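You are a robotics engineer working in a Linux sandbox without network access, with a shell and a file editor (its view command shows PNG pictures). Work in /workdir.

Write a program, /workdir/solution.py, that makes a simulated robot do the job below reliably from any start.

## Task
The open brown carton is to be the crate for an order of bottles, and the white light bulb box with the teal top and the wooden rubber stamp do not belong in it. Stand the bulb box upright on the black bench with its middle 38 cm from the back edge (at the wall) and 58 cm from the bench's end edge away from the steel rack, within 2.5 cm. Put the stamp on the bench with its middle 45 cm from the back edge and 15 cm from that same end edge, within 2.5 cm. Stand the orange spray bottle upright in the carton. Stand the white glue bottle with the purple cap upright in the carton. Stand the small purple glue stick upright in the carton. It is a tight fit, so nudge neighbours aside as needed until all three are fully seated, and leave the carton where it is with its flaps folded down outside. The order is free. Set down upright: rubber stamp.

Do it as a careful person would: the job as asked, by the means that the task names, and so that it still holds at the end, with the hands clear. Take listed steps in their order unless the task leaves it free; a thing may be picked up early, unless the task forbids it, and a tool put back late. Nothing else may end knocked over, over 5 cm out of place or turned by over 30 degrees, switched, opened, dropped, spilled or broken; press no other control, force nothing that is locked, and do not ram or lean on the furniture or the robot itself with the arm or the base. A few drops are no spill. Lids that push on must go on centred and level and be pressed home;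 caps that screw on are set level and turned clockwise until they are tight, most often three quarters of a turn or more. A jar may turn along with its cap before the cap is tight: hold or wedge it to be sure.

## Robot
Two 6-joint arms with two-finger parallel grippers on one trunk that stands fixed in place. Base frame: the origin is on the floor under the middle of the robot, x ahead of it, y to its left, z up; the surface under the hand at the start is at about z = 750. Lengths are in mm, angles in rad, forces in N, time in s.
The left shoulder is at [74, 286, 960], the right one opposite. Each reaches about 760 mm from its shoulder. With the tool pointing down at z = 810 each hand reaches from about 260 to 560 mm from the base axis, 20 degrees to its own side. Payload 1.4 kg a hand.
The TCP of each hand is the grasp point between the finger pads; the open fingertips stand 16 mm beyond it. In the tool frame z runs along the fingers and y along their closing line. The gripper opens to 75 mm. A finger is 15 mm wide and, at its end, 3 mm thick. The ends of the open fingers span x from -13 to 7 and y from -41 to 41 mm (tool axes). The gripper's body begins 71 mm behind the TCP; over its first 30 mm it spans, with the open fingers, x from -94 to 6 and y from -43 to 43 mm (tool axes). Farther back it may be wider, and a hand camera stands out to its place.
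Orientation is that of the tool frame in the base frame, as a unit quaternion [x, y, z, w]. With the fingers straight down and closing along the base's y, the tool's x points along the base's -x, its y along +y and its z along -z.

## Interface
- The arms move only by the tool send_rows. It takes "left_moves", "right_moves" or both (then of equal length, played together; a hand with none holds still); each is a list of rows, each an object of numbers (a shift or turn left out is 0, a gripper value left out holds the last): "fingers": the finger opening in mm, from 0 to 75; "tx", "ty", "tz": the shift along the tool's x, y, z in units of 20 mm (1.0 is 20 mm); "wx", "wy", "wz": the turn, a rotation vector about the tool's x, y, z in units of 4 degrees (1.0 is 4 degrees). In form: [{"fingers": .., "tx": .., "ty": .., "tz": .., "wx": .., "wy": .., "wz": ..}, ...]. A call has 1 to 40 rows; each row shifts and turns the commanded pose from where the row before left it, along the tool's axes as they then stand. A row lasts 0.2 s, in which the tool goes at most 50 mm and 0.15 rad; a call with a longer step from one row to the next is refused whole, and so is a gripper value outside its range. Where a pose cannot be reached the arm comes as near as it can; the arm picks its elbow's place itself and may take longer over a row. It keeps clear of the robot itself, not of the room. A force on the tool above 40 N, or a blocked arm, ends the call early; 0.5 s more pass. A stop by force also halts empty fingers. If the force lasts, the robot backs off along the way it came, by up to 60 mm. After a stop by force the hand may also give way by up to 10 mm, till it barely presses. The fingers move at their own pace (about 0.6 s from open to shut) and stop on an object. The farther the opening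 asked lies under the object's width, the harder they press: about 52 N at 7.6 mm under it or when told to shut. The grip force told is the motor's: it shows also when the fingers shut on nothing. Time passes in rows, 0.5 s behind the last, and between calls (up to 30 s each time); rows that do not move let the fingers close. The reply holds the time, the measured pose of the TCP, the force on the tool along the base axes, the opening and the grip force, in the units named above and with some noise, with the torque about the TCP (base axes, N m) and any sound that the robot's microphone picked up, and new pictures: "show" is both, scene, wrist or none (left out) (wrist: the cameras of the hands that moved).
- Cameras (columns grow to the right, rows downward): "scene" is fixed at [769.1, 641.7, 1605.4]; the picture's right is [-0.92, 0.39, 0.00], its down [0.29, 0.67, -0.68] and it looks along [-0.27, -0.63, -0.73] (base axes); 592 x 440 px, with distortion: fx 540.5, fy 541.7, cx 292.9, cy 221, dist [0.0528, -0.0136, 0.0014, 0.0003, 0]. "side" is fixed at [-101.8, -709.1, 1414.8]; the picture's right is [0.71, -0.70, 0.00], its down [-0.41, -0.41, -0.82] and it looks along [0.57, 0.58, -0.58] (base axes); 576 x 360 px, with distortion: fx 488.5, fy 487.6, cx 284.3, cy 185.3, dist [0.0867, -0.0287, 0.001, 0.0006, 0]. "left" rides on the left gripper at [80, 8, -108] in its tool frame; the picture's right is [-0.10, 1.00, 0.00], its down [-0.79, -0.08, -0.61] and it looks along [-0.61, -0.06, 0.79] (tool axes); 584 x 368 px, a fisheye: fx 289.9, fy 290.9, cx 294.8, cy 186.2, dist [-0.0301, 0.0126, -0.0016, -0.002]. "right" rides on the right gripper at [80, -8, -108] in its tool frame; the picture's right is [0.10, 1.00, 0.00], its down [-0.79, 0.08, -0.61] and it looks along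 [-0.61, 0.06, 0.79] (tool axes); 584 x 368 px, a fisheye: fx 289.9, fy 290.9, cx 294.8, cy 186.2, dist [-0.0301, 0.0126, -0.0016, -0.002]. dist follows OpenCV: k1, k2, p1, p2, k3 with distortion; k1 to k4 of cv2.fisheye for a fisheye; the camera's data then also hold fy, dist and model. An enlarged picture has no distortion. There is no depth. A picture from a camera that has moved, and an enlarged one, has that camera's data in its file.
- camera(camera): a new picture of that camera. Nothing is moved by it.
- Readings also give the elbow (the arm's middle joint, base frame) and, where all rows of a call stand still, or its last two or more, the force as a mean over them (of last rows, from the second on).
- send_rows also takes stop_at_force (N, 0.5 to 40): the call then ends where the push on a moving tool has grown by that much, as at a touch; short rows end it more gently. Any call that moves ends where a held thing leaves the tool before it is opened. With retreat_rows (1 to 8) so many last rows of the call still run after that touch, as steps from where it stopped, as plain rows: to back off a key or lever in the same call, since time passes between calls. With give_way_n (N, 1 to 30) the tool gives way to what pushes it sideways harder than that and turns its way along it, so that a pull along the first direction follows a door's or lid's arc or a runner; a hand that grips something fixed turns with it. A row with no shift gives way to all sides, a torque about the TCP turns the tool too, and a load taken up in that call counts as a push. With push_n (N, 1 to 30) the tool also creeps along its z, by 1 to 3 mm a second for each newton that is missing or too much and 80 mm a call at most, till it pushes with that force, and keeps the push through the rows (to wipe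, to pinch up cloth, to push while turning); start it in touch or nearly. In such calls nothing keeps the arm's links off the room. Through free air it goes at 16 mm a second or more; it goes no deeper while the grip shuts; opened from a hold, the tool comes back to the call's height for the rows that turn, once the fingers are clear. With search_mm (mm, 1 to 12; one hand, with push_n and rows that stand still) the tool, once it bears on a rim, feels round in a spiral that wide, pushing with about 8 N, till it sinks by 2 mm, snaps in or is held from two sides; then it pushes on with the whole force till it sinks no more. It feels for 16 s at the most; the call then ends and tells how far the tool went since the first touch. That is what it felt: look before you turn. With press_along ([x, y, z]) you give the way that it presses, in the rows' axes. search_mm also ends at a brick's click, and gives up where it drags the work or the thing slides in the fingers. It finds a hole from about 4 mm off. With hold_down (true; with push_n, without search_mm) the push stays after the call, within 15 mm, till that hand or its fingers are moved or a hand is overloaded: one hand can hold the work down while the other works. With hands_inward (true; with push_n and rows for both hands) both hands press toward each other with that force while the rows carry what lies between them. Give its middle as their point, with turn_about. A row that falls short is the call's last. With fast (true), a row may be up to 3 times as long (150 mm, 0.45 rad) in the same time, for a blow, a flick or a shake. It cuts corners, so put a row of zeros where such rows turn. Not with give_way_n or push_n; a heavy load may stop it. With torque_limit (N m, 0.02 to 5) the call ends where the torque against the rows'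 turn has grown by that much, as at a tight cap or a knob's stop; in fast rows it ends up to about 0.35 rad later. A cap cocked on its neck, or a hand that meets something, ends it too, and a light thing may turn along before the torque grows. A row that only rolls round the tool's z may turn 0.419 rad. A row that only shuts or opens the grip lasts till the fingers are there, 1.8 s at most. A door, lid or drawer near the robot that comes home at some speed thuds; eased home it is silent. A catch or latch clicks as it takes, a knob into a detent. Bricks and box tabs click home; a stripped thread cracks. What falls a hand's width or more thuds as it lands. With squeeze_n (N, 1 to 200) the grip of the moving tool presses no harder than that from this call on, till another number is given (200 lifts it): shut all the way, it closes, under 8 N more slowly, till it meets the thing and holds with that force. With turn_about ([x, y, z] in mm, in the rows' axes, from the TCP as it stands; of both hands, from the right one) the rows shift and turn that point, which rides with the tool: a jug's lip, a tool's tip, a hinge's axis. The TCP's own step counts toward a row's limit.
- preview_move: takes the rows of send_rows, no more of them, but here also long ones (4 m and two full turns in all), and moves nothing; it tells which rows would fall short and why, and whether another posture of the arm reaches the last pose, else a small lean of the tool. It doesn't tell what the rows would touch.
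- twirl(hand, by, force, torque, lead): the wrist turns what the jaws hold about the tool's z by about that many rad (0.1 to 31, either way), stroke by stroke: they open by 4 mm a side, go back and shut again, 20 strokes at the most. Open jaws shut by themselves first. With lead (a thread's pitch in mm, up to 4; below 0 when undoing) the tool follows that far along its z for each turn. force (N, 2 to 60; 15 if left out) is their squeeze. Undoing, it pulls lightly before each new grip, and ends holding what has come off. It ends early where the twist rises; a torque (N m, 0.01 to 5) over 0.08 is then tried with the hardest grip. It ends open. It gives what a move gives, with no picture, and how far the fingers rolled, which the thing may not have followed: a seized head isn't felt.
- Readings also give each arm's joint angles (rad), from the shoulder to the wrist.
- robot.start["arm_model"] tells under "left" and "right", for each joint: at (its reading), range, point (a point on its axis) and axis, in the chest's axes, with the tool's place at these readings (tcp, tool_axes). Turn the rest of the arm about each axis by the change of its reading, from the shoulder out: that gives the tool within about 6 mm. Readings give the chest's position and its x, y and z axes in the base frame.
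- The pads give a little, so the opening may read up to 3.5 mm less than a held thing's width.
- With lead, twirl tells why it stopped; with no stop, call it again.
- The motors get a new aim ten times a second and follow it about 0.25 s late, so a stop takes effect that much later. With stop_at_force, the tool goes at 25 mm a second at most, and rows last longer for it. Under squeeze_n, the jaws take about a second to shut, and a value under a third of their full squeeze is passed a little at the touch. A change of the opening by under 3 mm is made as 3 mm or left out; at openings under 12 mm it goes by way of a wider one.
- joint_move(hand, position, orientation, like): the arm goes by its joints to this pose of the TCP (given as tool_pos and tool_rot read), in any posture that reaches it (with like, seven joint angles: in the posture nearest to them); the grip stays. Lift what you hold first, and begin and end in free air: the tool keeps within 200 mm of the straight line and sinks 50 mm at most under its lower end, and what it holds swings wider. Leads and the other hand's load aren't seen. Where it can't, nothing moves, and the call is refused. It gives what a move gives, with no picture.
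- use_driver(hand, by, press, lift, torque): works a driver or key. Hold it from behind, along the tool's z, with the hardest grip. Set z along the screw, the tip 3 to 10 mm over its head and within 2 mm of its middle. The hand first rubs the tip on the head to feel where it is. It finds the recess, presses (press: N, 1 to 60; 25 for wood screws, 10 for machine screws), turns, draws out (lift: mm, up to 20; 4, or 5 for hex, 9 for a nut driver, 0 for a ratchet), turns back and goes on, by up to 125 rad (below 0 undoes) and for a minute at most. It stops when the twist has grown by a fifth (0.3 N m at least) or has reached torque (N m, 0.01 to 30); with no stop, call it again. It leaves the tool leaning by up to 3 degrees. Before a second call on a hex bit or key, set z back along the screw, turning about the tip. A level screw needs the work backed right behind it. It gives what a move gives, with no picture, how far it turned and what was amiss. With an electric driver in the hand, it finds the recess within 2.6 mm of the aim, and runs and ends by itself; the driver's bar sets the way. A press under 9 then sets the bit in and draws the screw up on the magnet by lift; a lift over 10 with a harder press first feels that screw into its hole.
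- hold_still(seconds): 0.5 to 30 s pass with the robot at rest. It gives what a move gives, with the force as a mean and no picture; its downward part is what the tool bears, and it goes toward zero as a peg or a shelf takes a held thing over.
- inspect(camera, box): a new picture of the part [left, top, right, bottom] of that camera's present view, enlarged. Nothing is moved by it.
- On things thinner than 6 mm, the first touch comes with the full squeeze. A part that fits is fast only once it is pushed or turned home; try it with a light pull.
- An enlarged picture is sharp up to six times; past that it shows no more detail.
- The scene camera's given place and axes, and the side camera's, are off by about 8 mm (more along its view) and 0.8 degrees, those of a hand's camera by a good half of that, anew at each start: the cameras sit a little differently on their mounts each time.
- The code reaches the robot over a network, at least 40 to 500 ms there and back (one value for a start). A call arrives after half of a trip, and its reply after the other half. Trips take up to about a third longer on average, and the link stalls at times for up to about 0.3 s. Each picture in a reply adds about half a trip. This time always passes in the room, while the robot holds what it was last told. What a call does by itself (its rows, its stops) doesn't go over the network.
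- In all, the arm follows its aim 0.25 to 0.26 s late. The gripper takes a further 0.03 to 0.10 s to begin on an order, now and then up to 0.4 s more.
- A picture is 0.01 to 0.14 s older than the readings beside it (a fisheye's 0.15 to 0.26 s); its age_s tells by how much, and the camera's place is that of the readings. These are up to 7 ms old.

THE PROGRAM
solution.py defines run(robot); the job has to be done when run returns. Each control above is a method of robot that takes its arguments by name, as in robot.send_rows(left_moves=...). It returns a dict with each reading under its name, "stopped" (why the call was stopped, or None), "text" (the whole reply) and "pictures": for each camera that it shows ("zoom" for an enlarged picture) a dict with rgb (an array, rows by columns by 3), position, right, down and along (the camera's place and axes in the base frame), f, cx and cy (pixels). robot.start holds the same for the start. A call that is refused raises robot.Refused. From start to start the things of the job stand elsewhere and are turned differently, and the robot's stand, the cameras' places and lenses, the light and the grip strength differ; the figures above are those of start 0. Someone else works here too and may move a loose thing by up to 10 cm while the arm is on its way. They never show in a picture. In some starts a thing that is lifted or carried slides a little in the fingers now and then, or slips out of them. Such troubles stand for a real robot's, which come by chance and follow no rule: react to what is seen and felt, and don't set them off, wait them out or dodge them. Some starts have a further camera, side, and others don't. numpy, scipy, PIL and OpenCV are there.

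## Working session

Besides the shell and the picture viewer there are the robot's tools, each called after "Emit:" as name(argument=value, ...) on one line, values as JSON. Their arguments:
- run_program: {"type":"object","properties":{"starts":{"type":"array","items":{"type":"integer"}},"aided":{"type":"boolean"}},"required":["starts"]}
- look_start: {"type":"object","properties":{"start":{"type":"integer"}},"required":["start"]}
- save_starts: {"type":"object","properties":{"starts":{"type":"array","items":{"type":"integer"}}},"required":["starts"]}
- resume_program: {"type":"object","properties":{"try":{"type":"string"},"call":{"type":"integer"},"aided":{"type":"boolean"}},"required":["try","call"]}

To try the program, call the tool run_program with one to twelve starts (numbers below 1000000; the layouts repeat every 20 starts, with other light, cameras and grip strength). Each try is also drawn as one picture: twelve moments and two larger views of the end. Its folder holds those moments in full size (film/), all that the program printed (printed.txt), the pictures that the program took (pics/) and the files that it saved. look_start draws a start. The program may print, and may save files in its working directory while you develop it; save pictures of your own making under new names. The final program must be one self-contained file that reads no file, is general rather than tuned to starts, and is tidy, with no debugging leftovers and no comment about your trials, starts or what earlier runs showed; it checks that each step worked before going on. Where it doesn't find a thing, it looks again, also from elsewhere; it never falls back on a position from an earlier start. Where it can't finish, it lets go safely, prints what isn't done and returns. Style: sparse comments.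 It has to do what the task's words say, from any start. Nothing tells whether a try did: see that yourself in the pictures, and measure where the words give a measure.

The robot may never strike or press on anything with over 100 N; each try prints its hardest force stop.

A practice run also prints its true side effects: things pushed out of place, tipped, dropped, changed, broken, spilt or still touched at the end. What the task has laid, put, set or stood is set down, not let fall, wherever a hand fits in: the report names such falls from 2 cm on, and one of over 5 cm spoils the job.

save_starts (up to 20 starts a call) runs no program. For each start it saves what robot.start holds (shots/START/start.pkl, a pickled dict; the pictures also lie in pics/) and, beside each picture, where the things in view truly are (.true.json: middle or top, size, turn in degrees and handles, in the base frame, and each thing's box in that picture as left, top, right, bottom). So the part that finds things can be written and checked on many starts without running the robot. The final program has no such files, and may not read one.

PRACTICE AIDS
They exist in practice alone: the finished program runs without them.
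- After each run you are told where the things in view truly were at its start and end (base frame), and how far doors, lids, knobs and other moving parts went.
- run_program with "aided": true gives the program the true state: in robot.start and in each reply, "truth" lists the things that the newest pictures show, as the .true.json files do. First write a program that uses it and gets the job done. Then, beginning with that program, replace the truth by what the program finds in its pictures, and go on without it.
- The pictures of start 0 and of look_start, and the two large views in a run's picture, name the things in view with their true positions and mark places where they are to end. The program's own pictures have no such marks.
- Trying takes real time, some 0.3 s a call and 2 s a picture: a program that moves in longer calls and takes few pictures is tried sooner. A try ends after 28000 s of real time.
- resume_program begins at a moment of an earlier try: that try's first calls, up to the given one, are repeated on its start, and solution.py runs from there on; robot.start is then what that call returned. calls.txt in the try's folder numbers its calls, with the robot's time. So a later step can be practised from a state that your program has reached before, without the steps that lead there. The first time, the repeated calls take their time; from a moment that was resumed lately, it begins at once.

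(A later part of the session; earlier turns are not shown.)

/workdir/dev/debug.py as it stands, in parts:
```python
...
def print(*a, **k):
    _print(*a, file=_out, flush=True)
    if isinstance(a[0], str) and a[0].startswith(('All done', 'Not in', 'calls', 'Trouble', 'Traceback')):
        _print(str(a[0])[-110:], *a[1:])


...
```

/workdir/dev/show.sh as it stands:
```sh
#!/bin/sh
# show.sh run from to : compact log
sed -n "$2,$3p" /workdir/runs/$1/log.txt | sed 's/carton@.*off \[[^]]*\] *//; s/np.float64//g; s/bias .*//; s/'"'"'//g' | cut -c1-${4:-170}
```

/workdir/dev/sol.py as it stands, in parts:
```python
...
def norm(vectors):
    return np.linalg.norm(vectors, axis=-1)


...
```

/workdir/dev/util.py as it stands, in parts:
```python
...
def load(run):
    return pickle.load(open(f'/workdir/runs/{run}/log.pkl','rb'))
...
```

View /tmp/t.png

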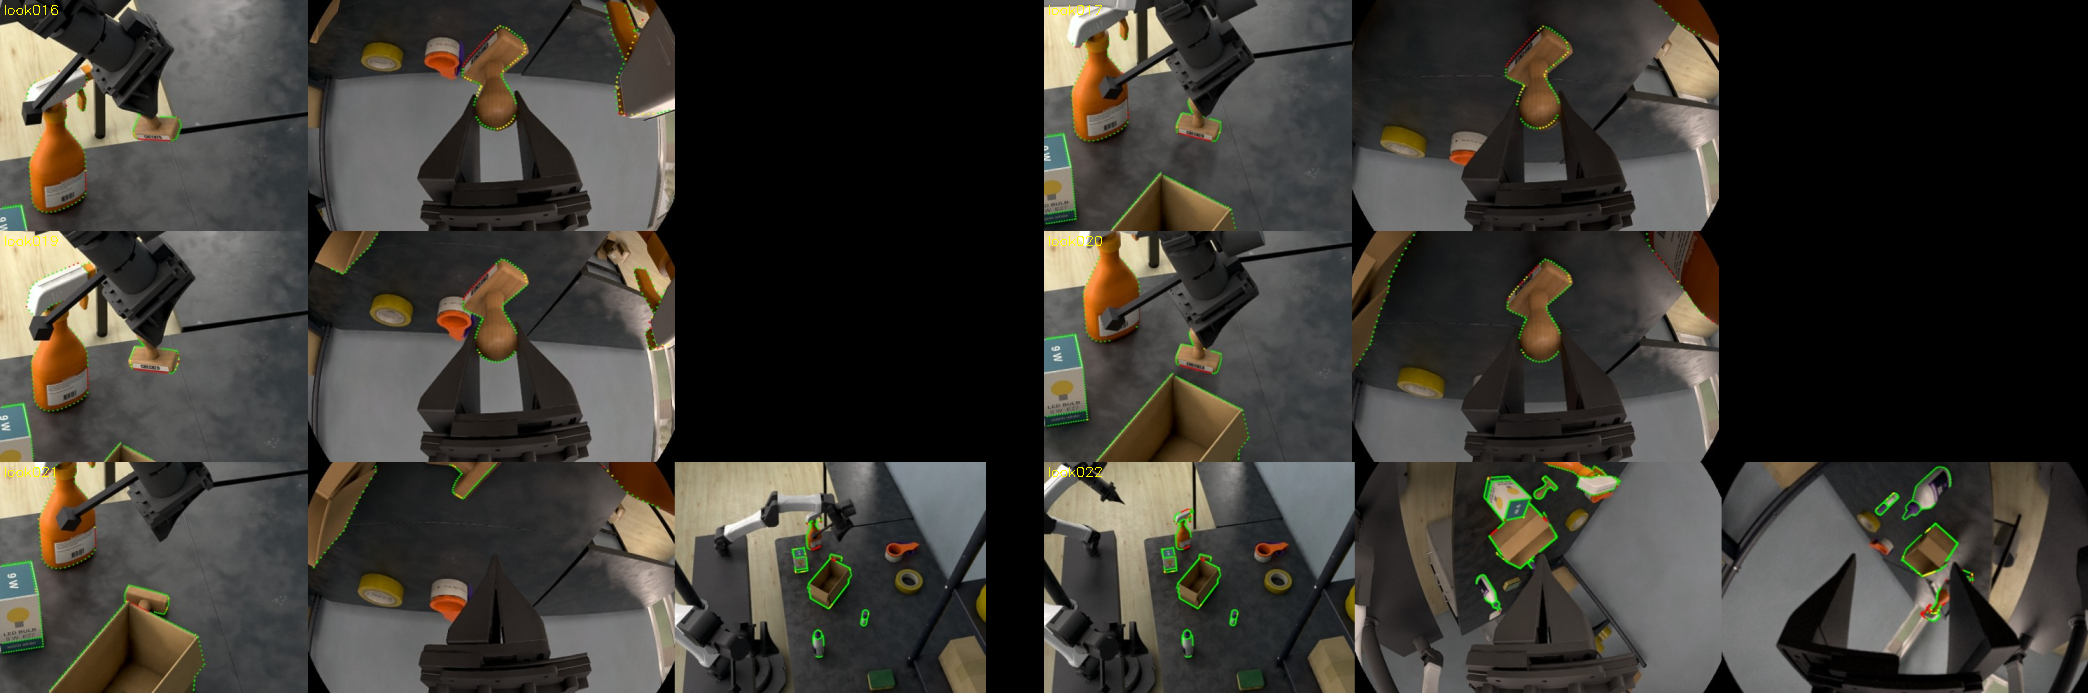

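```bash
cd /workdir && cat > /tmp/a.py <<'E'
import re,glob,numpy as np
for d in sorted(glob.glob('runs/01[01]_*')):
    M=np.array([[float(x) for x in m.split()] for m in re.findall(r'glide miss \[([^\]]*)\]',open(d+'/log.txt').read())])
    n=np.linalg.norm(M,axis=1); print(d[5:],len(n),np.percentile(n,[50,80,100]).round(1),np.sort(n)[-4:].round(1))
E
python /tmp/a.py; n=$(grep -n "PLAN stamp" runs/011_start49/log.txt | head -1 | cut -d: -f1); dev/show.sh 011_start49 $n $((n+70)) 150 | grep -v "^   look\|guess"; python - <<'E'
import pickle
d=pickle.load(open('/workdir/shots/0/start.pkl','rb')); print([j['range'] for j in d['arm_model']['left']['joints']] if 'joints' in d['arm_model']['left'] else d['arm_model']['left'])
E
```

```text
010_start27 27 [2.  2.6 3.5] [2.8 2.9 3.5 3.5]
010_start33 22 [1.8 3.  8.6] [3.5 3.8 3.9 8.6]
010_start42 28 [2.4 3.  5. ] [3.2 3.6 3.6 5. ]
010_start43 36 [1.9 3.  7.8] [3.8 4.1 4.7 7.8]
010_start45 21 [2.1 2.8 3.9] [2.8 3.2 3.5 3.9]
010_start46 35 [1.9 2.6 3.8] [3.5 3.5 3.6 3.8]
010_start48 24 [1.9 3.7 4.5] [3.8 4.2 4.4 4.5]
010_start58 19 [2.4 3.1 3.9] [3.2 3.3 3.7 3.9]
011_start44 21 [1.9 2.6 3.8] [3.2 3.2 3.3 3.8]
011_start49 36 [ 2.7  3.6 16.4] [ 4.1  7.8  8.3 16.4]
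011_start50 21 [2.3 3.2 5.7] [3.4 3.9 4.1 5.7]
011_start51 21 [2.1 3.1 3.7] [3.3 3.3 3.5 3.7]
011_start52 5 [2.2 3.3 3.5] [1.9 2.2 3.3 3.5]
011_start54 21 [2.1 2.7 4.1] [2.9 3.2 3.6 4.1]
011_start55 21 [2.2 2.9 3.7] [3.2 3.2 3.4 3.7]
011_start56 21 [1.9 2.4 3.2] [2.5 2.7 2.8 3.2]
011_start57 21 [2.2 2.8 3.8] [2.9 3.  3.4 3.8]
011_start58 27 [1.9 2.6 3.6] [2.9 2.9 3.3 3.6]
011_start59 28 [ 2.6  3.2 11. ] [ 4.4  4.4  4.7 11. ]
011_start66 24 [1.9 3.2 4.6] [3.6 3.9 4.2 4.6]
PLAN stamp right parks 8.8 5.1 tilt 20 [-3. -1. 70.] [383.  23. 750.] 0
   #12 call 90 t=214 | stamp [-0.3 -0.2 -0.3] y-54 l0.2/0
   glide miss [5.3 1.8 6.1] 
   #13 call 97 t=222 | stamp [-0.5 -0.4 -0.4] y-53 l0.2/0
   glide miss [-0.9 -1.8 -2.1] 
   #14 call 104 t=227 | stamp [-0.5 -0.3 -0.4] y-53 l0.2/0
Trouble: the rubber stamp has moved.
   #15 call 111 t=246 | box [-0.5 -0.4  0.2] y-1 l0.3/0 | stamp [-0.1 -0.7 -0.4] y-53 l0.2/0 | stick [-0.8 -0.9 -0.3] y0 l0.2/0 | glue [-0.8  0.2  0.1
PLAN stamp right parks 14.9 5.2 tilt 20 [-1. -0. 66.] [ 382. -187.  750.] 0
   #16 call 117 t=262 | stamp [-0.3 -0.2 -0.4] y-53 l0.2/0
   glide miss [ 0.5  1.9 -2.2] 
   #17 call 124 t=270 | stamp [-0.5 -0.5 -0.4] y-54 l0.2/0
   glide miss [-0.7 -1.7 -3.7] 
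   #18 call 130 t=274 | stamp [-0.5 -0.5 -0.4] y-54 l0.2/0
Trouble: the rubber stamp has moved.
   #19 call 137 t=292 | box [-1.1  0.4  0.3] y-1 l0.4/0 | stamp [-0.3  0.2 -0.4] y-54 l0.2/0 | stick [-1.3 -0.3 -0.4] y0 l0.2/0 | glue [-1.5  0.9  0.1
PLAN stamp left  15.7 0.9 tilt 30 [-1.  4. 69.] [644. 192. 750.] 0
   #20 call 143 t=310 | stamp [-0.6  0.6 -0.5] y-54 l0.2/0
   glide miss [ 0.1 -1.4  3.3] 
   #21 call 149 t=317 | stamp [-0.7  0.6 -0.5] y-54 l0.2/0
   glide miss [ 3.9 -3.7  5.7] 
   #22 call 156 t=324 | stamp [-0.5 -0.6 -0.5] y-54 l0.2/0
   glide miss [ 0.3 -2.3  2.4] 
   shut 29.8
   held 0.46
   held or [(0.55), (0.54), (0.92), (0.92)]
   #23 call 164 t=335 | stamp [ 0.3  0.  -0.4] y0 l6.4/6
   held 0.86
   #24 call 169 t=343 | stamp [-0.9  0.5 -1.4] y1 l0.7/2
   glide miss [ -6.4   3.7 -14.6] 
Trouble: the hand was held up.
   held 0.85
   #25 call 176 t=351 | stamp [-0.9 -2.  -2.1] y1 l1.5/1
   held 0.86
{'at': [0.78714, 0.3276, 0.0, 1.44618, 1.36153, 1.57621, 0.78226], 'range': [[-2.58309, 3.01942], [-1.53589, 2.05949], [0.0, 0.0], [0.03491, 3.05433], [-1.53589, 1.53589], [0.03491, 3.10669], [-2.05949, 2.05949]], 'point': [[60.0, 300.0, -40.9], [74.1, 285.8, 0.0], [74.1, 285.8, 0.0], [134.0, 225.6, 250.0], [312.0, 47.1, 259.4], [340.2, 18.8, 185.6], [312.6, 46.8, 150.1]], 'axis': [[0.0, 0.0, -1.0], [0.7084, 0.7058, 0.0], [0.0, 0.0, 0.0], [0.7084, 0.7058, 0.0], [0.7084, 0.7058, 0.0], [0.7058, -0.7084, 0.0063], [-0.0083, 0.0006, 1.0]], 'slides': [False, False, False, False, False, False, False], 'tcp': [269.7, 46.9, 18.7], 'tool_axes': [[-1.0, 0.0049, -0.0083], [0.0049, 1.0, -0.0006], [0.0083, -0.0006, -1.0]]}
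```

```bash
cd /workdir && n=$(grep -n "PLAN stamp" runs/011_start52/log.txt | head -1 | cut -d: -f1); dev/show.sh 011_start52 $((n-3)) $((n+30)) 220 | uniq | grep -v "guess"
```

```text
   #10 call 82 t=190 | box [ 0.9  0.8 -0.2] y-1 l0.1/0
   look [scene, side, left, right] {carton: 0.86, box: 0.92, stamp: 0.82, stick: 0.94, glue: 0.9, spray: 0.85}
   #11 call 88 t=201 | box [ 0.5  0.6 -0.1] y-1 l0.1/0 | stamp [ 0.2  0.4 -0.7] y-13 l0.2/0 | stick [0.3 0.2 0. ] y0 l0.3/0 | glue [ 0.4 -0.   0.2] y1 l0.2/0 | spray [-0.1  0.7  0.1] y1 l0.4/0
PLAN stamp left  2.1 0.9 tilt 20 [ 0.  0. 62.] [530. 206. 750.] 0
   look [scene, side, left] {carton: 0.91, box: 0.96, stamp: 0.94, glue: 0.92}
   #12 call 94 t=216 | stamp [ 0.3  0.2 -0.7] y-8 l0.2/0
   glide miss [-0.7  2.2 -2.6] 
   look [scene, side, left] {carton: 0.89, box: 0.96, stamp: 0.94, glue: 0.9}
   #13 call 98 t=220 | stamp [ 0.2  0.6 -0.8] y-7 l0.2/0
   glide miss [ 1.  -0.5  0.6] 
   look [scene, side, left] {carton: 0.91, box: 0.96, glue: 0.89}
   #14 call 102 t=223 | stamp [ 0.2  0.6 -0.8] y-7 l0.2/0
   shut 29.8
   look [scene, side, left] {carton: 0.9, box: 0.96, stick: 0.89, glue: 0.85}
   held 0.81
   #15 call 108 t=231 | stamp [-0.3  1.5  0.1] y-2 l0.6/1
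Trouble: there is no clear way for the arm.
   look [scene, side, left] {carton: 0.91, box: 0.96, stick: 0.89, glue: 0.85}
   held 0.82
   #16 call 111 t=231 | stamp [-0.3  1.5  0.3] y-2 l0.7/1
Trouble: there is no clear way for the arm.
   look [scene, side, left] {carton: 0.9, box: 0.96, stick: 0.89, glue: 0.84}
   held 0.82
   #17 call 114 t=231 | stamp [-0.2  1.4 -0.6] y-2 l0.8/1
Trouble: there is no clear way for the arm.
   look [scene, side, left] {carton: 0.91, box: 0.97, stick: 0.91, glue: 0.84}
   held 0.81
   #18 call 117 t=231 | stamp [-0.   1.3 -0.5] y-2 l0.7/1
Trouble: there is no clear way for the arm.
   look [scene, side, left] {carton: 0.89, box: 0.97, stick: 0.89, glue: 0.83}
   held 0.81
   #19 call 120 t=231 | stamp [ 0.   1.2 -0.5] y-2 l0.6/1
Trouble: there is no clear way for the arm.
   look [scene, side, left] {carton: 0.9, box: 0.97, stick: 0.89, glue: 0.84}
```

```bash
cd /workdir && ls && wc -l parts/* && cat build.sh && cat parts/1_geometry.py parts/2_shapes.py
```

```text
build.sh
dev
parts
parts_v1
parts_v2
pics
runs
shots
solution.py
start0
t.png
  145 parts/1_geometry.py
  192 parts/2_shapes.py
  219 parts/3_vision.py
  397 parts/4_world.py
  346 parts/5_planning.py
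   95 parts/6_arm.py
  462 parts/7_job.py
 1856 total
#!/bin/sh
# ./build.sh      final program (lines that start with DEBUG are left out)
# ./build.sh dbg  practice program, also written to dev/sol.py
cd /workdir
{ cat parts/*.py; echo; echo "DEBUG = True"; } > dev/sol.py
if [ "$1" = dbg ]; then cat dev/sol.py dev/debug.py > solution.py
elif [ "$1" != lib ]; then cat parts/*.py | grep -v '^ *DEBUG and' > solution.py; fi
"""Takes a bulb box and a stamp out of a carton and packs three bottles into it.

Outlines of simple solid models are fitted to the pictures. The same fit calibrates the
cameras and the arms, so that grips and paths can be planned against the models.
Lengths are in mm and angles in rad; poses are 4 x 4 matrices, or stacks of them.
"""
import itertools
from dataclasses import dataclass, replace
from functools import lru_cache

import cv2
import numpy as np
from scipy.sparse.csgraph import dijkstra
from scipy.spatial import ConvexHull
from scipy.spatial.transform import Rotation
from scipy.special import expit

DEG = np.pi / 180
X, Y, Z = range(3)
BENCH_Z = 750.0


class Trouble(Exception):
    """A step did not work; the job goes on from a new look at the bench."""


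# ---------------------------------------------------------------- poses

def shift(x=0.0, y=0.0, z=0.0):
    offset = np.stack(np.broadcast_arrays(x, y, z), -1)
    pose = np.tile(np.eye(4), offset.shape[:-1] + (1, 1))
    pose[..., :3, 3] = offset
    return pose


def turn(axis, angle):
    i, j = (axis + 1) % 3, (axis + 2) % 3
    pose = np.tile(np.eye(4), np.shape(angle) + (1, 1))
    pose[..., i, i] = pose[..., j, j] = np.cos(angle)
    pose[..., j, i] = np.sin(angle)
    pose[..., i, j] = -np.sin(angle)
    return pose


def inverse(pose):
    return np.linalg.inv(pose)


def apply(pose, points):
    return points @ np.swapaxes(pose[..., :3, :3], -1, -2) + pose[..., None, :3, 3]


def nudge(pose, step):
    """Shifts a pose and turns it about its own origin, both in the outer axes."""
    step = np.asarray(step, float)
    spin = Rotation.from_rotvec(step[..., 3:].reshape(-1, 3)).as_matrix()
    spun = spin.reshape(step.shape[:-1] + (3, 3)) @ pose[..., :3, :3]
    moved = np.tile(np.eye(4), spun.shape[:-2] + (1, 1))
    moved[..., :3, :3] = spun
    moved[..., :3, 3] = pose[..., :3, 3] + step[..., :3]
    return moved


def between(start, end):
    """The step for which nudge(start, step) is end."""
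    spin = end[..., :3, :3] @ np.swapaxes(start[..., :3, :3], -1, -2)
    vector = Rotation.from_matrix(spin.reshape(-1, 3, 3)).as_rotvec()
    return np.concatenate([end[..., :3, 3] - start[..., :3, 3], vector.reshape(spin.shape[:-1])], -1)


def norm(vectors):
    return np.linalg.norm(vectors, axis=-1)


def unit(vectors):
    return vectors / norm(vectors)[..., None]


def lean(pose):
    return np.arccos(np.clip(pose[..., Z, Z], -1, 1))


def heading(pose):
    return np.arctan2(pose[..., Y, X], pose[..., X, X])


def combinations(*values):
    return [grid.ravel() for grid in np.meshgrid(*values, indexing="ij")]


def pointing(azimuth, tilt):
    """The tool with its fingers tilted from straight down toward an azimuth."""
    return turn(Z, azimuth) @ turn(Y, np.pi - np.asarray(tilt))


# ---------------------------------------------------------------- arm kinematics

SIDES = {"left": 1, "right": -1}
JOINT_LOW = np.array([-1.5, -1.535, 0.42, -1.535, 0.035, -2.059])
JOINT_HIGH = np.array([1.9, 2.059, 2.9, 1.535, 3.106, 2.059])
STIFFNESS = np.array([80e3, 80e3, 80e3, 10e3, 10e3, 10e3])
UPPER_ARM, FOREARM, WRIST_DROP = 264.0, (245.0, 60.0), 74.0
WRIST_TO_TCP = np.array([44.0, 0.0, 166.3])


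def arm_base(hand):
    return np.array([60.0, 300.0 * SIDES[hand], 960.0])


def link_poses(hand, joints):
    """Poses of the upper arm, the forearm, the wrist and the tool."""
    side = SIDES[hand]
    swing, shoulder, elbow, pitch, yaw, roll = np.moveaxis(joints, -1, 0)
    upper = shift(*arm_base(hand)) @ turn(Z, -side * swing) @ shift(20) @ turn(Y, shoulder)
    fore = upper @ shift(z=UPPER_ARM) @ turn(Y, elbow - np.pi / 2)
    wrist = fore @ shift(FOREARM[0], 0, FOREARM[1]) @ turn(Y, pitch - np.pi / 2)
    tool = (wrist @ shift(z=-WRIST_DROP) @ turn(X, side * (yaw - np.pi / 2)) @ turn(Z, side * roll)
            @ turn(Y, np.pi) @ shift(*WRIST_TO_TCP))
    return upper, fore, wrist, tool


def joints_for(hand, tool):
    """Joint angles with the elbow up; NaN where the pose is out of reach."""
    side = SIDES[hand]
    centre = tool[..., :3, 3] - tool[..., :3, :3] @ WRIST_TO_TCP - arm_base(hand)
    azimuth = np.arctan2(centre[..., Y], centre[..., X])
    local = turn(Z, -azimuth) @ tool @ turn(Y, np.pi)
    pitch = np.arctan2(local[..., X, Z], local[..., Z, Z])
    yaw = np.arcsin(np.clip(-local[..., Y, Z], -1, 1))
    roll = np.arctan2(local[..., Y, X], local[..., Y, Y])
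    out = norm(centre[..., :2]) - 20 + WRIST_DROP * np.sin(pitch)
    up = centre[..., Z] + WRIST_DROP * np.cos(pitch)
    fore = np.hypot(*FOREARM)
    cosine = (out ** 2 + up ** 2 - UPPER_ARM ** 2 - fore ** 2) / (2 * UPPER_ARM * fore)
    bend = np.arccos(np.where(abs(cosine) <= 1, cosine, np.nan))
    shoulder = np.arctan2(out, up) - np.arctan2(fore * np.sin(bend), UPPER_ARM + fore * np.cos(bend))
    elbow = bend + np.arctan2(FOREARM[1], FOREARM[0])
    return np.stack([-side * azimuth, shoulder, elbow, pitch - shoulder - elbow + np.pi,
                     np.pi / 2 + side * yaw, side * roll], -1)


def joint_room(joints):
    return np.nan_to_num(np.minimum(joints - JOINT_LOW, JOINT_HIGH - joints).min(-1), nan=-1.0)


# ---------------------------------------------------------------- solid models

CARD, ORANGE, WHITE, PURPLE, TEAL, WOOD, PLAIN, NOTHING = range(8)
FAR = 40.0


class Part:
    """A convex solid of one colour."""

    def __init__(self, colour, corners):
        corners = np.array(corners, float)
        hull = ConvexHull(corners)
        self.colour = colour
        self.corners = corners[hull.vertices]
        self.triangles = corners[hull.simplices]
        self.planes = np.unique(hull.equations.round(4), axis=0)
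        self.centre = (corners.min(0) + corners.max(0)) / 2
        self.radius = norm(corners - self.centre).max()

    def distance(self, points):
        planes = self.planes.astype(points.dtype)
        return (points @ planes[:, :3].T + planes[:, 3]).max(-1)


class Solid:
    """A union of convex parts."""

    CELL = 2.0

    def __init__(self, *parts):
        self.parts = parts
        self.corners = np.vstack([part.corners for part in parts])
        self.low, self.high = self.corners.min(0), self.corners.max(0)
        self.centre = (self.low + self.high) / 2
        self.field = None

    @lru_cache(maxsize=None)
    def skin(self, spacing):
        """Points all over the surface."""
        found = []
        for triangle in np.vstack([part.triangles for part in self.parts]):
            count = int(2 * norm(triangle - np.roll(triangle, 1, 0)).max() / spacing) + 1
            a, b = combinations(*[np.linspace(0, 1, count + 1)] * 2)
            found.append(np.stack([a, b, 1 - a - b], 1)[a + b < 1.001] @ triangle)
        points = np.vstack(found)
        points = points[np.min([part.distance(points) for part in self.parts], 0) > -0.5]
        points = points[np.argsort(-norm(points - self.centre), kind="stable")]
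        return points[np.unique((points // spacing).astype(int), axis=0, return_index=True)[1]]

    def distance(self, points):
        """Signed distance from the surface, up to FAR."""
        if len(self.parts) == 1 and len(self.parts[0].planes) <= 6:
            return np.minimum(self.parts[0].distance(points), FAR)
        if self.field is None:
            axes = [np.arange(a - FAR, b + FAR + self.CELL, self.CELL, dtype=np.float32)
                    for a, b in zip(self.low, self.high)]
            layers = np.stack(np.meshgrid(*axes, indexing="ij"), -1)
            self.field = np.minimum([np.min([part.distance(layer) for part in self.parts], 0)
                                     for layer in layers], FAR)
        cells = np.rint((points - self.low + FAR) / self.CELL).astype(np.int32)
        inside = ((cells >= 0) & (cells < self.field.shape)).all(-1)
        distance = np.full(inside.shape, FAR)
        distance[inside] = self.field[tuple(cells[inside].T)]
        return distance


def block(xs, ys, zs):
    return list(itertools.product(xs, ys, zs))


def ring(z, half_x, half_y=None, power=2.0):
    angle = np.arange(24) * 15 * DEG
    cos, sin = np.cos(angle), np.sin(angle)
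    scale = (abs(cos) ** power + abs(sin) ** power) ** (-1 / power)
    return np.stack([half_x * cos * scale, (half_y or half_x) * sin * scale, np.full(24, z)], 1)


def loft(*rings):
    return np.vstack([ring(*sizes) for sizes in rings])


def slab(half_y, *outline):
    return [(x, y, z) for x, z in outline for y in (-half_y, half_y)]


def label(xs, ys, *rings):
    """A printed stretch of a bottle's wall, whose colour tells nothing."""
    return Part(PLAIN, np.clip(loft(*rings), [xs[0], ys[0], 0], [xs[1], ys[1], np.inf]))


def carton_parts():
    yield Part(CARD, block((-87.5, 87.5), (-52.5, 52.5), (0, 3)))
    for s in (-1, 1):
        yield Part(CARD, block((-87.5, 87.5), (49.5 * s, 52.7 * s), (0, 121.5)))
        yield Part(CARD, block((84.5 * s, 87.6 * s), (-52.5, 52.5), (0, 118.5)))
        yield Part(CARD, [(x, y * s, z) for x in (-86, 86)
                          for y, z in ((50.6, 120.8), (53.1, 121.3), (63.4, 71.5), (65.9, 72))])
        yield Part(CARD, [(x * s, y, z) for y in (-48.2, 48.2)
                          for x, z in ((85.4, 118), (87.9, 118.4), (98.4, 68), (100.9, 68.6))])


KNOB_Z, KNOB_RADIUS = 62.0, 15.8
SOLIDS = {
    "carton": Solid(*carton_parts()),
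    "box": Solid(Part(TEAL, block((-30.2, 30.2), (-30.2, 30.2), (0, 20.5))),
                 Part(WHITE, block((-30.2, 30.2), (-30.2, 30.2), (20.5, 109.5))),
                 Part(TEAL, block((-27.5, 27.5), (-27.5, 27.5), (108, 109.8)))),
    "stamp": Solid(Part(WOOD, loft((47, 11.5), *[(KNOB_Z + KNOB_RADIUS * np.sin(a), KNOB_RADIUS * np.cos(a))
                                                 for a in np.arange(-20, 81, 20) * DEG])),
                   Part(WOOD, loft((32, 6.5), (47, 11.5))),
                   Part(WOOD, loft((18, 10), (32, 6.5))),
                   Part(WOOD, loft((3, 30.3, 14.5, 12), (16.3, 30.3, 14.5, 12), (18, 28.6, 12.8, 12))),
                   Part(PLAIN, block((-28, 28), (-12.5, 12.5), (0, 3)))),
    "stick": Solid(Part(WHITE, loft((0, 12.3), (59, 12.3))),
                   Part(PURPLE, loft((59, 12.5), (94.3, 12.5), (96.5, 9.8)))),
    "glue": Solid(Part(WHITE, loft((0, 30.5, 19.3, 2.7), (5, 33.2, 21.2, 2.7), (95.5, 33.2, 21.2, 2.7),
                                   (106.5, 27.3, 18, 2.5), (133, 10))),
                  label((-31, 31), (-22, 22), (12, 33.4, 21.4, 2.7), (88, 33.4, 21.4, 2.7)),
                  Part(PURPLE, loft((132.8, 14.6), (147.6, 14.6))),
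                  Part(PURPLE, loft((147.6, 8), (174.5, 3.4)))),
    "spray": Solid(Part(ORANGE, loft((0, 37, 23, 2.6), (4, 41.1, 26.2, 2.6), (79, 41.1, 26.2, 2.6),
                                     (95, 35.3, 22.2, 2.4), (138, 13.5))),
                   label((-33, 33), (0, 27), (11, 41.3, 26.4, 2.6), (61, 41.3, 26.4, 2.6)),
                   Part(ORANGE, loft((135, 13.5), (164, 13.5))),
                   Part(ORANGE, loft((162.7, 16.4), (180, 16.4))),
                   Part(ORANGE, loft((180, 10.7), (198, 10.7))),
                   Part(WHITE, slab(11.6, (-44.4, 205), (-44.4, 221.5), (-41, 224), (17.5, 223),
                                    (30.4, 215.6), (33, 207.6), (14.4, 193.5), (-10, 193.5))),
                   Part(WHITE, slab(11.6, (14.4, 193.5), (33, 207.6), (39, 185), (33.2, 181.4))),
                   Part(ORANGE, block((-57.3, -44.4), (-7.5, 7.5), (206.4, 221.4))),
                   Part(ORANGE, slab(6.2, (-39.5, 202), (-30.7, 200), (-39.3, 177), (-46.6, 175))),
                   Part(ORANGE, slab(6.2, (-39.3, 177), (-46.6, 175), (-43.5, 155.7), (-38.6, 155.7)))),
}
CARTON_INSIDE = np.array([84.5, 49.5])
CARTON_FLOOR, CARTON_RIM = 3.2, 121.5


@dataclass
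class Thing:
    label: str
    colour: int
    period: int  # degrees of turn after which it looks the same
    sides: int = 180  # degrees from one side that it can lie on to the next
    weight: float = 0.0
    balance_z: float = 0.0
    squeeze: float = 200.0
    spare: float = 13.0  # room left at each finger


THINGS = {
    "carton": Thing("carton", CARD, 180),
    "box": Thing("bulb box", TEAL, 90, 90, 0.5, 55, squeeze=25),
    "stamp": Thing("rubber stamp", WOOD, 180, 180, 0.5, 30, spare=7.5),
    "stick": Thing("glue stick", PURPLE, 1, 15, 0.3, 48, squeeze=35),
    "glue": Thing("glue bottle", PURPLE, 180, 180, 2.8, 60),
    "spray": Thing("spray bottle", ORANGE, 360, 180, 5.4, 70),
}


def finger_parts(side):
    def part(*levels):
        return Part(PLAIN, [(x, side * y, z) for z, slanted, rib, straight, thick in levels
                            for x, y in ((slanted, 0), (slanted, 3.5), (rib, thick),
                                         (straight, thick), (straight, 0))])
    tip, pad, middle, root = (16, -7, -5, 5, 3.5), (-14, -29, -20, 8, 7.5), (-40, -50, -25, 10, 19), \
        (-56, -76, -60, 12, 23)
    return (part(tip, pad), part(pad, middle), part(middle, root),
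            Part(PLAIN, block((-100, 12), (0, 23 * side), (-56, -70))))


FINGERS = {side: Solid(*finger_parts(side)) for side in (-1, 1)}
PALM = Solid(Part(PLAIN, block((-94, 6), (-43, 43), (-66, -101))),
             Part(PLAIN, block((-96, -70), (-16, 16), (-101, -122))),
             Part(PLAIN, loft((-101, 31), (-200, 31)) - [44, 0, 0]))
HAND_CAMERA = Solid(Part(PLAIN, block((-15, 80), (-13, 13), (-113, -126))),
                    Part(PLAIN, slab(20, (71, -116), (87, -100), (104, -117), (87, -134))))
UPPER_ARM_BODY = Solid(Part(PLAIN, block((-42, 42), (-42, 42), (-45, 300))))
FOREARM_BODY = Solid(Part(PLAIN, slab(40, (-42, -35), (-42, 50), (0, 98), (280, 98), (280, 25), (35, -35))))
WRIST_BODY = Solid(Part(PLAIN, slab(36, (-35, 35), (35, 35), (100, -40), (100, -106), (30, -106), (-35, -35))))
TRUNK = (Solid(Part(PLAIN, block((-80, 160), (-450, 450), (800, 853)))),
         Solid(Part(PLAIN, block((-115, -5), (-55, 55), (850, 1900)))),
         *[Solid(Part(PLAIN, block((15, 105), (255 * side, 345 * side), (850, 1000)))) for side in (-1, 1)])

# The bench's frame: the origin is the corner between the back edge and the free end edge.
BENCH_DEPTH = 800.0
RACK = Solid(Part(PLAIN, block((-350, 0), (-1500, -790), (0, 1000))))
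WALL = Solid(Part(PLAIN, block((0, 100), (-2000, 1000), (0, 1500))))
GOALS = {"box": shift(-380, -580), "stamp": shift(-450, -150)}
ELBOW_ROOM = Solid(Part(PLAIN, loft((0, 75), (100, 75))))
BOTTLES = ("stick", "glue", "spray")
```

```bash
cd /workdir && cat parts/3_vision.py
```

```text
# ---------------------------------------------------------------- pictures

def grey_gains(rgb):
    """Channel gains that make the picture's commonest near-grey neutral."""
    pixels = cv2.blur(rgb, (5, 5)).astype(np.float32)[::3, ::3].reshape(-1, 3)
    logs = np.log(pixels[(pixels.mean(1) > 20) & (pixels.max(1) < 245)] + 2)
    logs -= logs.mean(1, keepdims=True)
    cast = np.zeros(3)
    for radius in (0.25, 0.15, 0.08, 0.05, 0.05):
        near = norm(logs - cast) < radius
        if near.sum() > 20:
            cast = logs[near].mean(0)
    return np.exp(-cast).astype(np.float32)


def tints(pixels):
    logs = np.log(pixels + 6)
    return logs[..., 0] - logs[..., 1], logs[..., 1] - logs[..., 2], pixels.mean(-1)


def likeness(pixels, colour):
    """How well pixels agree with a model colour, from 0 to 1."""
    red, yellow, light = tints(pixels)
    if colour == CARD:
        return (expit((red - 0.08) / 0.03) * expit((0.55 - red) / 0.06)
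                * expit((yellow - 0.15) / 0.05) * expit((1.0 - yellow) / 0.15))
    if colour == ORANGE:
        return expit((red - 0.2) / 0.04) * expit((yellow - 0.7) / 0.15) * expit((light - 18) / 4)
    if colour == WHITE:
        return expit((0.38 - np.hypot(red, yellow)) / 0.05) * expit((light - 28) / 6)
    if colour == PURPLE:
        return expit((red - 0.12) / 0.05) * expit((-yellow - 0.3) / 0.07)
    if colour == TEAL:
        return expit((-red - 0.2) / 0.04) * expit((0.12 - yellow) / 0.04)
    return (expit((red - 0.2) / 0.03) * expit((0.6 - red) / 0.05)
            * expit((yellow - 0.2) / 0.05) * expit((0.95 - yellow) / 0.08))


def cast_rays(bodies, rays):
    """Depth, colour and body of the first hit; the bodies are (solid, pose in the camera)."""
    depth = np.full(len(rays), np.inf)
    colour, owner = np.full(len(rays), NOTHING), np.full(len(rays), -1)
    for index, (solid, pose) in enumerate(bodies):
        eye, local = inverse(pose)[:3, 3], rays @ pose[:3, :3]
        for part in solid.parts:
            offset = part.centre - eye
            near = np.nonzero(offset @ offset - (local @ offset) ** 2 < part.radius ** 2)[0]
            if not len(near):
                continue
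            slope = local[near] @ part.planes[:, :3].T + 1e-12
            reach = -(part.planes[:, :3] @ eye + part.planes[:, 3]) / slope
            enter = np.where(slope < 0, reach, -np.inf).max(1)
            hit = (enter < np.where(slope > 0, reach, np.inf).min(1)) & (enter > 0) & (enter < depth[near])
            near = near[hit]
            depth[near], colour[near], owner[near] = enter[hit], part.colour, index
    return depth, colour, owner


@dataclass
class Outline:
    """Points on a body's visible outline: in its own frame, and in the picture."""
    points: np.ndarray
    pixels: np.ndarray
    normals: np.ndarray
    depth: np.ndarray
    colour: np.ndarray

    def __len__(self):
        return len(self.depth)

    def __getitem__(self, keep):
        return Outline(*[field[keep] for field in vars(self).values()])


class View:
    """One picture, with the arms' readings at that time."""

    def __init__(self, camera, picture, gains, joints, openings):
        self.camera, self.joints, self.openings = camera, joints, openings
        self.image = picture["rgb"].astype(np.float32) * gains
        self.size = np.array(self.image.shape[1::-1])
        self.focal = np.array([picture["f"], picture.get("fy", picture["f"])])
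        self.middle = np.array([picture["cx"], picture["cy"]])
        self.lens, self.dist = picture.get("model"), picture.get("dist")
        self.unsteadiness = np.repeat([0.6, 0.12 * DEG] if camera in SIDES else [0.2, 0.01 * DEG], 3)
        self.pose = None

    def distort(self, flat):
        square = (flat ** 2).sum(-1, keepdims=True)
        if self.lens == "fisheye":
            return flat * np.polyval([*self.dist[::-1], 1], np.minimum(square, 2.3))
        if self.lens == "radial":
            k1, k2, p1, p2, k3 = self.dist
            square = np.minimum(square, 1.0)
            return (flat * (np.polyval([k3, k2, k1, 1], square) + 2 * (flat @ [p2, p1])[..., None])
                    + square * [p2, p1])
        return flat

    def project(self, points):
        if self.lens == "fisheye":
            off = norm(points[..., :2]) + 1e-9
            flat = points[..., :2] * (np.minimum(np.arctan2(off, points[..., Z]), 1.5) / off)[..., None]
        else:
            flat = points[..., :2] / np.maximum(points[..., Z:], 1e-3)
        return self.distort(flat) * self.focal + self.middle

    def rays(self, pixels):
        flat = wanted = (pixels - self.middle) / self.focal
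        for _ in range(4):
            flat = flat + wanted - self.distort(flat)
        if self.lens == "fisheye":
            angle = norm(flat)[:, None] + 1e-9
            return np.hstack([flat * np.sin(angle) / angle, np.cos(angle)])
        return unit(np.hstack([flat, np.ones((len(flat), 1))]))

    def shows(self, pixels):
        inside = ((pixels > 4) & (pixels < self.size - 5)).all(-1)
        return inside & (norm(pixels - self.middle) < self.focal[0]) if self.lens == "fisheye" else inside

    def sample(self, pixels, image=None):
        return cv2.remap(self.image if image is None else image, pixels.astype(np.float32), None,
                         cv2.INTER_LINEAR, borderMode=cv2.BORDER_REPLICATE)

    def silhouette(self, part, pose, spacing):
        corners = apply(pose, part.corners)
        ahead = unit(corners.mean(0))
        if ahead[Z] < 0.2 or (corners @ ahead).min() < 10:
            return None
        right = unit(np.cross([0, 1, 0], ahead))
        flat = corners @ np.stack([right, np.cross(ahead, right)], 1) / (corners @ ahead)[:, None]
        loop = cv2.convexHull((1000 * flat).astype(np.float32), returnPoints=False)[:, 0]
        loop = np.append(loop, loop[0])
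        run = np.append(0, np.cumsum(norm(np.diff(unit(corners[loop]), axis=0)))) * self.focal[0]
        marks = np.arange(spacing / 2, run[-1], spacing)
        edge = np.searchsorted(run, marks) - 1
        along = np.diff(part.corners[loop], axis=0)[edge]
        points = part.corners[loop[edge]] + along * ((marks - run[edge]) / np.diff(run)[edge])[:, None]
        seen = apply(pose, points)
        pixels = self.project(seen)
        tangent = self.project(apply(pose, points + 0.01 * along)) - pixels + 1e-12
        return points, pixels, unit(tangent[:, ::-1] * [1, -1]), norm(seen), np.full(len(seen), part.colour)

    def outline(self, bodies, index):
        """Where that body's colours end in this picture, if the bodies lie as given."""
        solid, pose = bodies[index]
        extent = norm(solid.high - solid.low) * self.focal[0] / norm(apply(pose, solid.centre[None])[0])
        pieces = [self.silhouette(part, pose, np.clip(extent / 40, 2, 9))
                  for part in solid.parts if part.colour != PLAIN]
        pieces = [piece for piece in pieces if piece is not None]
        if not pieces:
            return []
        line = Outline(*[np.concatenate(field) for field in zip(*pieces)])
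        line = line[self.shows(line.pixels)]
        if not len(line):
            return []
        probes = line.pixels + np.array([-1.2, 1.2, 4.0])[:, None, None] * line.normals
        depth, colour, owner = [a.reshape(3, -1) for a in cast_rays(bodies, self.rays(probes.reshape(-1, 2)))]
        own = (owner[0] == index) & (colour[0] == line.colour) & (depth[0] > line.depth - 40)
        behind = (depth[1:] > line.depth - 6).all(0) | ((owner[1] == index) & (line.colour != WHITE))
        return line[own & behind & (colour[1] != line.colour)]

    def edges(self, line, spread):
        """How far along each normal the colour truly ends, and the evidence for it."""
        reach = np.ceil(min(2.2 * np.max(spread), 45)) + 2
        steps = np.arange(-reach, reach + 0.1, 0.5)
        probes = line.pixels[:, None] + steps[:, None] * line.normals[:, None]
        across = line.normals[:, None, ::-1] * [1, -1]
        profile = sum(self.sample(probes + k * across) for k in (-1, 0, 1)) / 3
        alike = np.zeros(profile.shape[:2])
        for colour in np.unique(line.colour):
            alike[line.colour == colour] = likeness(profile[line.colour == colour], colour)
        drop = profile[:, 2:-6] - profile[:, 6:-2]
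        contrast, steps, scale = norm(drop), steps[4:-4], 3 + 0.1 * profile[:, 2:-6].mean(-1)
        by_light = np.isin(line.colour, (WHITE, WOOD))[:, None]
        darker = np.where((line.colour == WOOD)[:, None], contrast, drop.mean(-1))
        ends = np.maximum(1 - alike[:, 8:], by_light * expit(3 * (darker / scale - 1.2)))
        evidence = alike[:, :-8] * ends * contrast / (contrast + 1.7 * scale)
        best = (evidence * np.exp(-0.2 * (steps / np.reshape(spread, (-1, 1))) ** 2)).argmax(1)
        rows = np.arange(len(line))
        window = np.clip(best[:, None] + np.arange(-2, 3), 1, len(steps) - 2)
        peak = window[rows, contrast[rows[:, None], window].argmax(1)]
        before, at, after = (contrast[rows, peak + k] for k in (-1, 0, 1))
        fine = np.clip(0.5 * (before - after) / np.minimum(before - 2 * at + after, -1e-6), -1, 1)
        return steps[peak] + 0.5 * fine, np.clip(evidence[rows, best] / 0.35, 0, 1)

    def patches(self, colour):
        """Middles and areas of the patches of a colour."""
        mask = (likeness(cv2.blur(self.image, (3, 3)), colour) > 0.5).astype(np.uint8)
        _, _, stats, middles = cv2.connectedComponentsWithStats(mask)
        return middles[1:], stats[1:, cv2.CC_STAT_AREA]

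    def match(self, bodies, index, reach):
        """How well a body's colours agree with the picture, and the shift that suits them best."""
        solid, pose = bodies[index]
        corners = self.project(apply(pose, solid.corners))
        if not self.shows(corners).any():
            return np.nan, np.zeros(2)
        step = max(1.0, np.ptp(corners, axis=0).max() / 32)
        pad = int(reach / step) + 1
        axes = [np.arange(low - (pad + 4) * step, high + (pad + 4) * step, step)
                for low, high in zip(corners.min(0), corners.max(0))]
        wide = np.stack(np.meshgrid(*axes), -1)
        grid = wide[pad:-pad, pad:-pad]
        _, colour, owner = [a.reshape(grid.shape[:2])
                            for a in cast_rays(bodies, self.rays(grid.reshape(-1, 2)))]
        seen, shown, scores = self.sample(wide), self.shows(grid), []
        for shade in {part.colour for part in solid.parts} - {PLAIN}:
            own = ((owner == index) & (colour == shade) & shown).astype(np.float32)
            near, far = (cv2.dilate(own, np.ones((n, n), np.uint8)) for n in (3, 7))
            border = (far - near) * (colour != shade) * ((owner != index) | (colour != PLAIN)) * shown
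            if own.sum() > 10 and border.any():
                template = own / own.sum() - border / border.sum()
                scores.append(cv2.matchTemplate(likeness(seen, shade), template, cv2.TM_CCORR))
        if not scores:
            return np.nan, np.zeros(2)
        _, score, _, best = cv2.minMaxLoc((np.mean(scores, 0) + np.min(scores, 0)) / 2)
        return score, (np.array(best) - pad) * step
```

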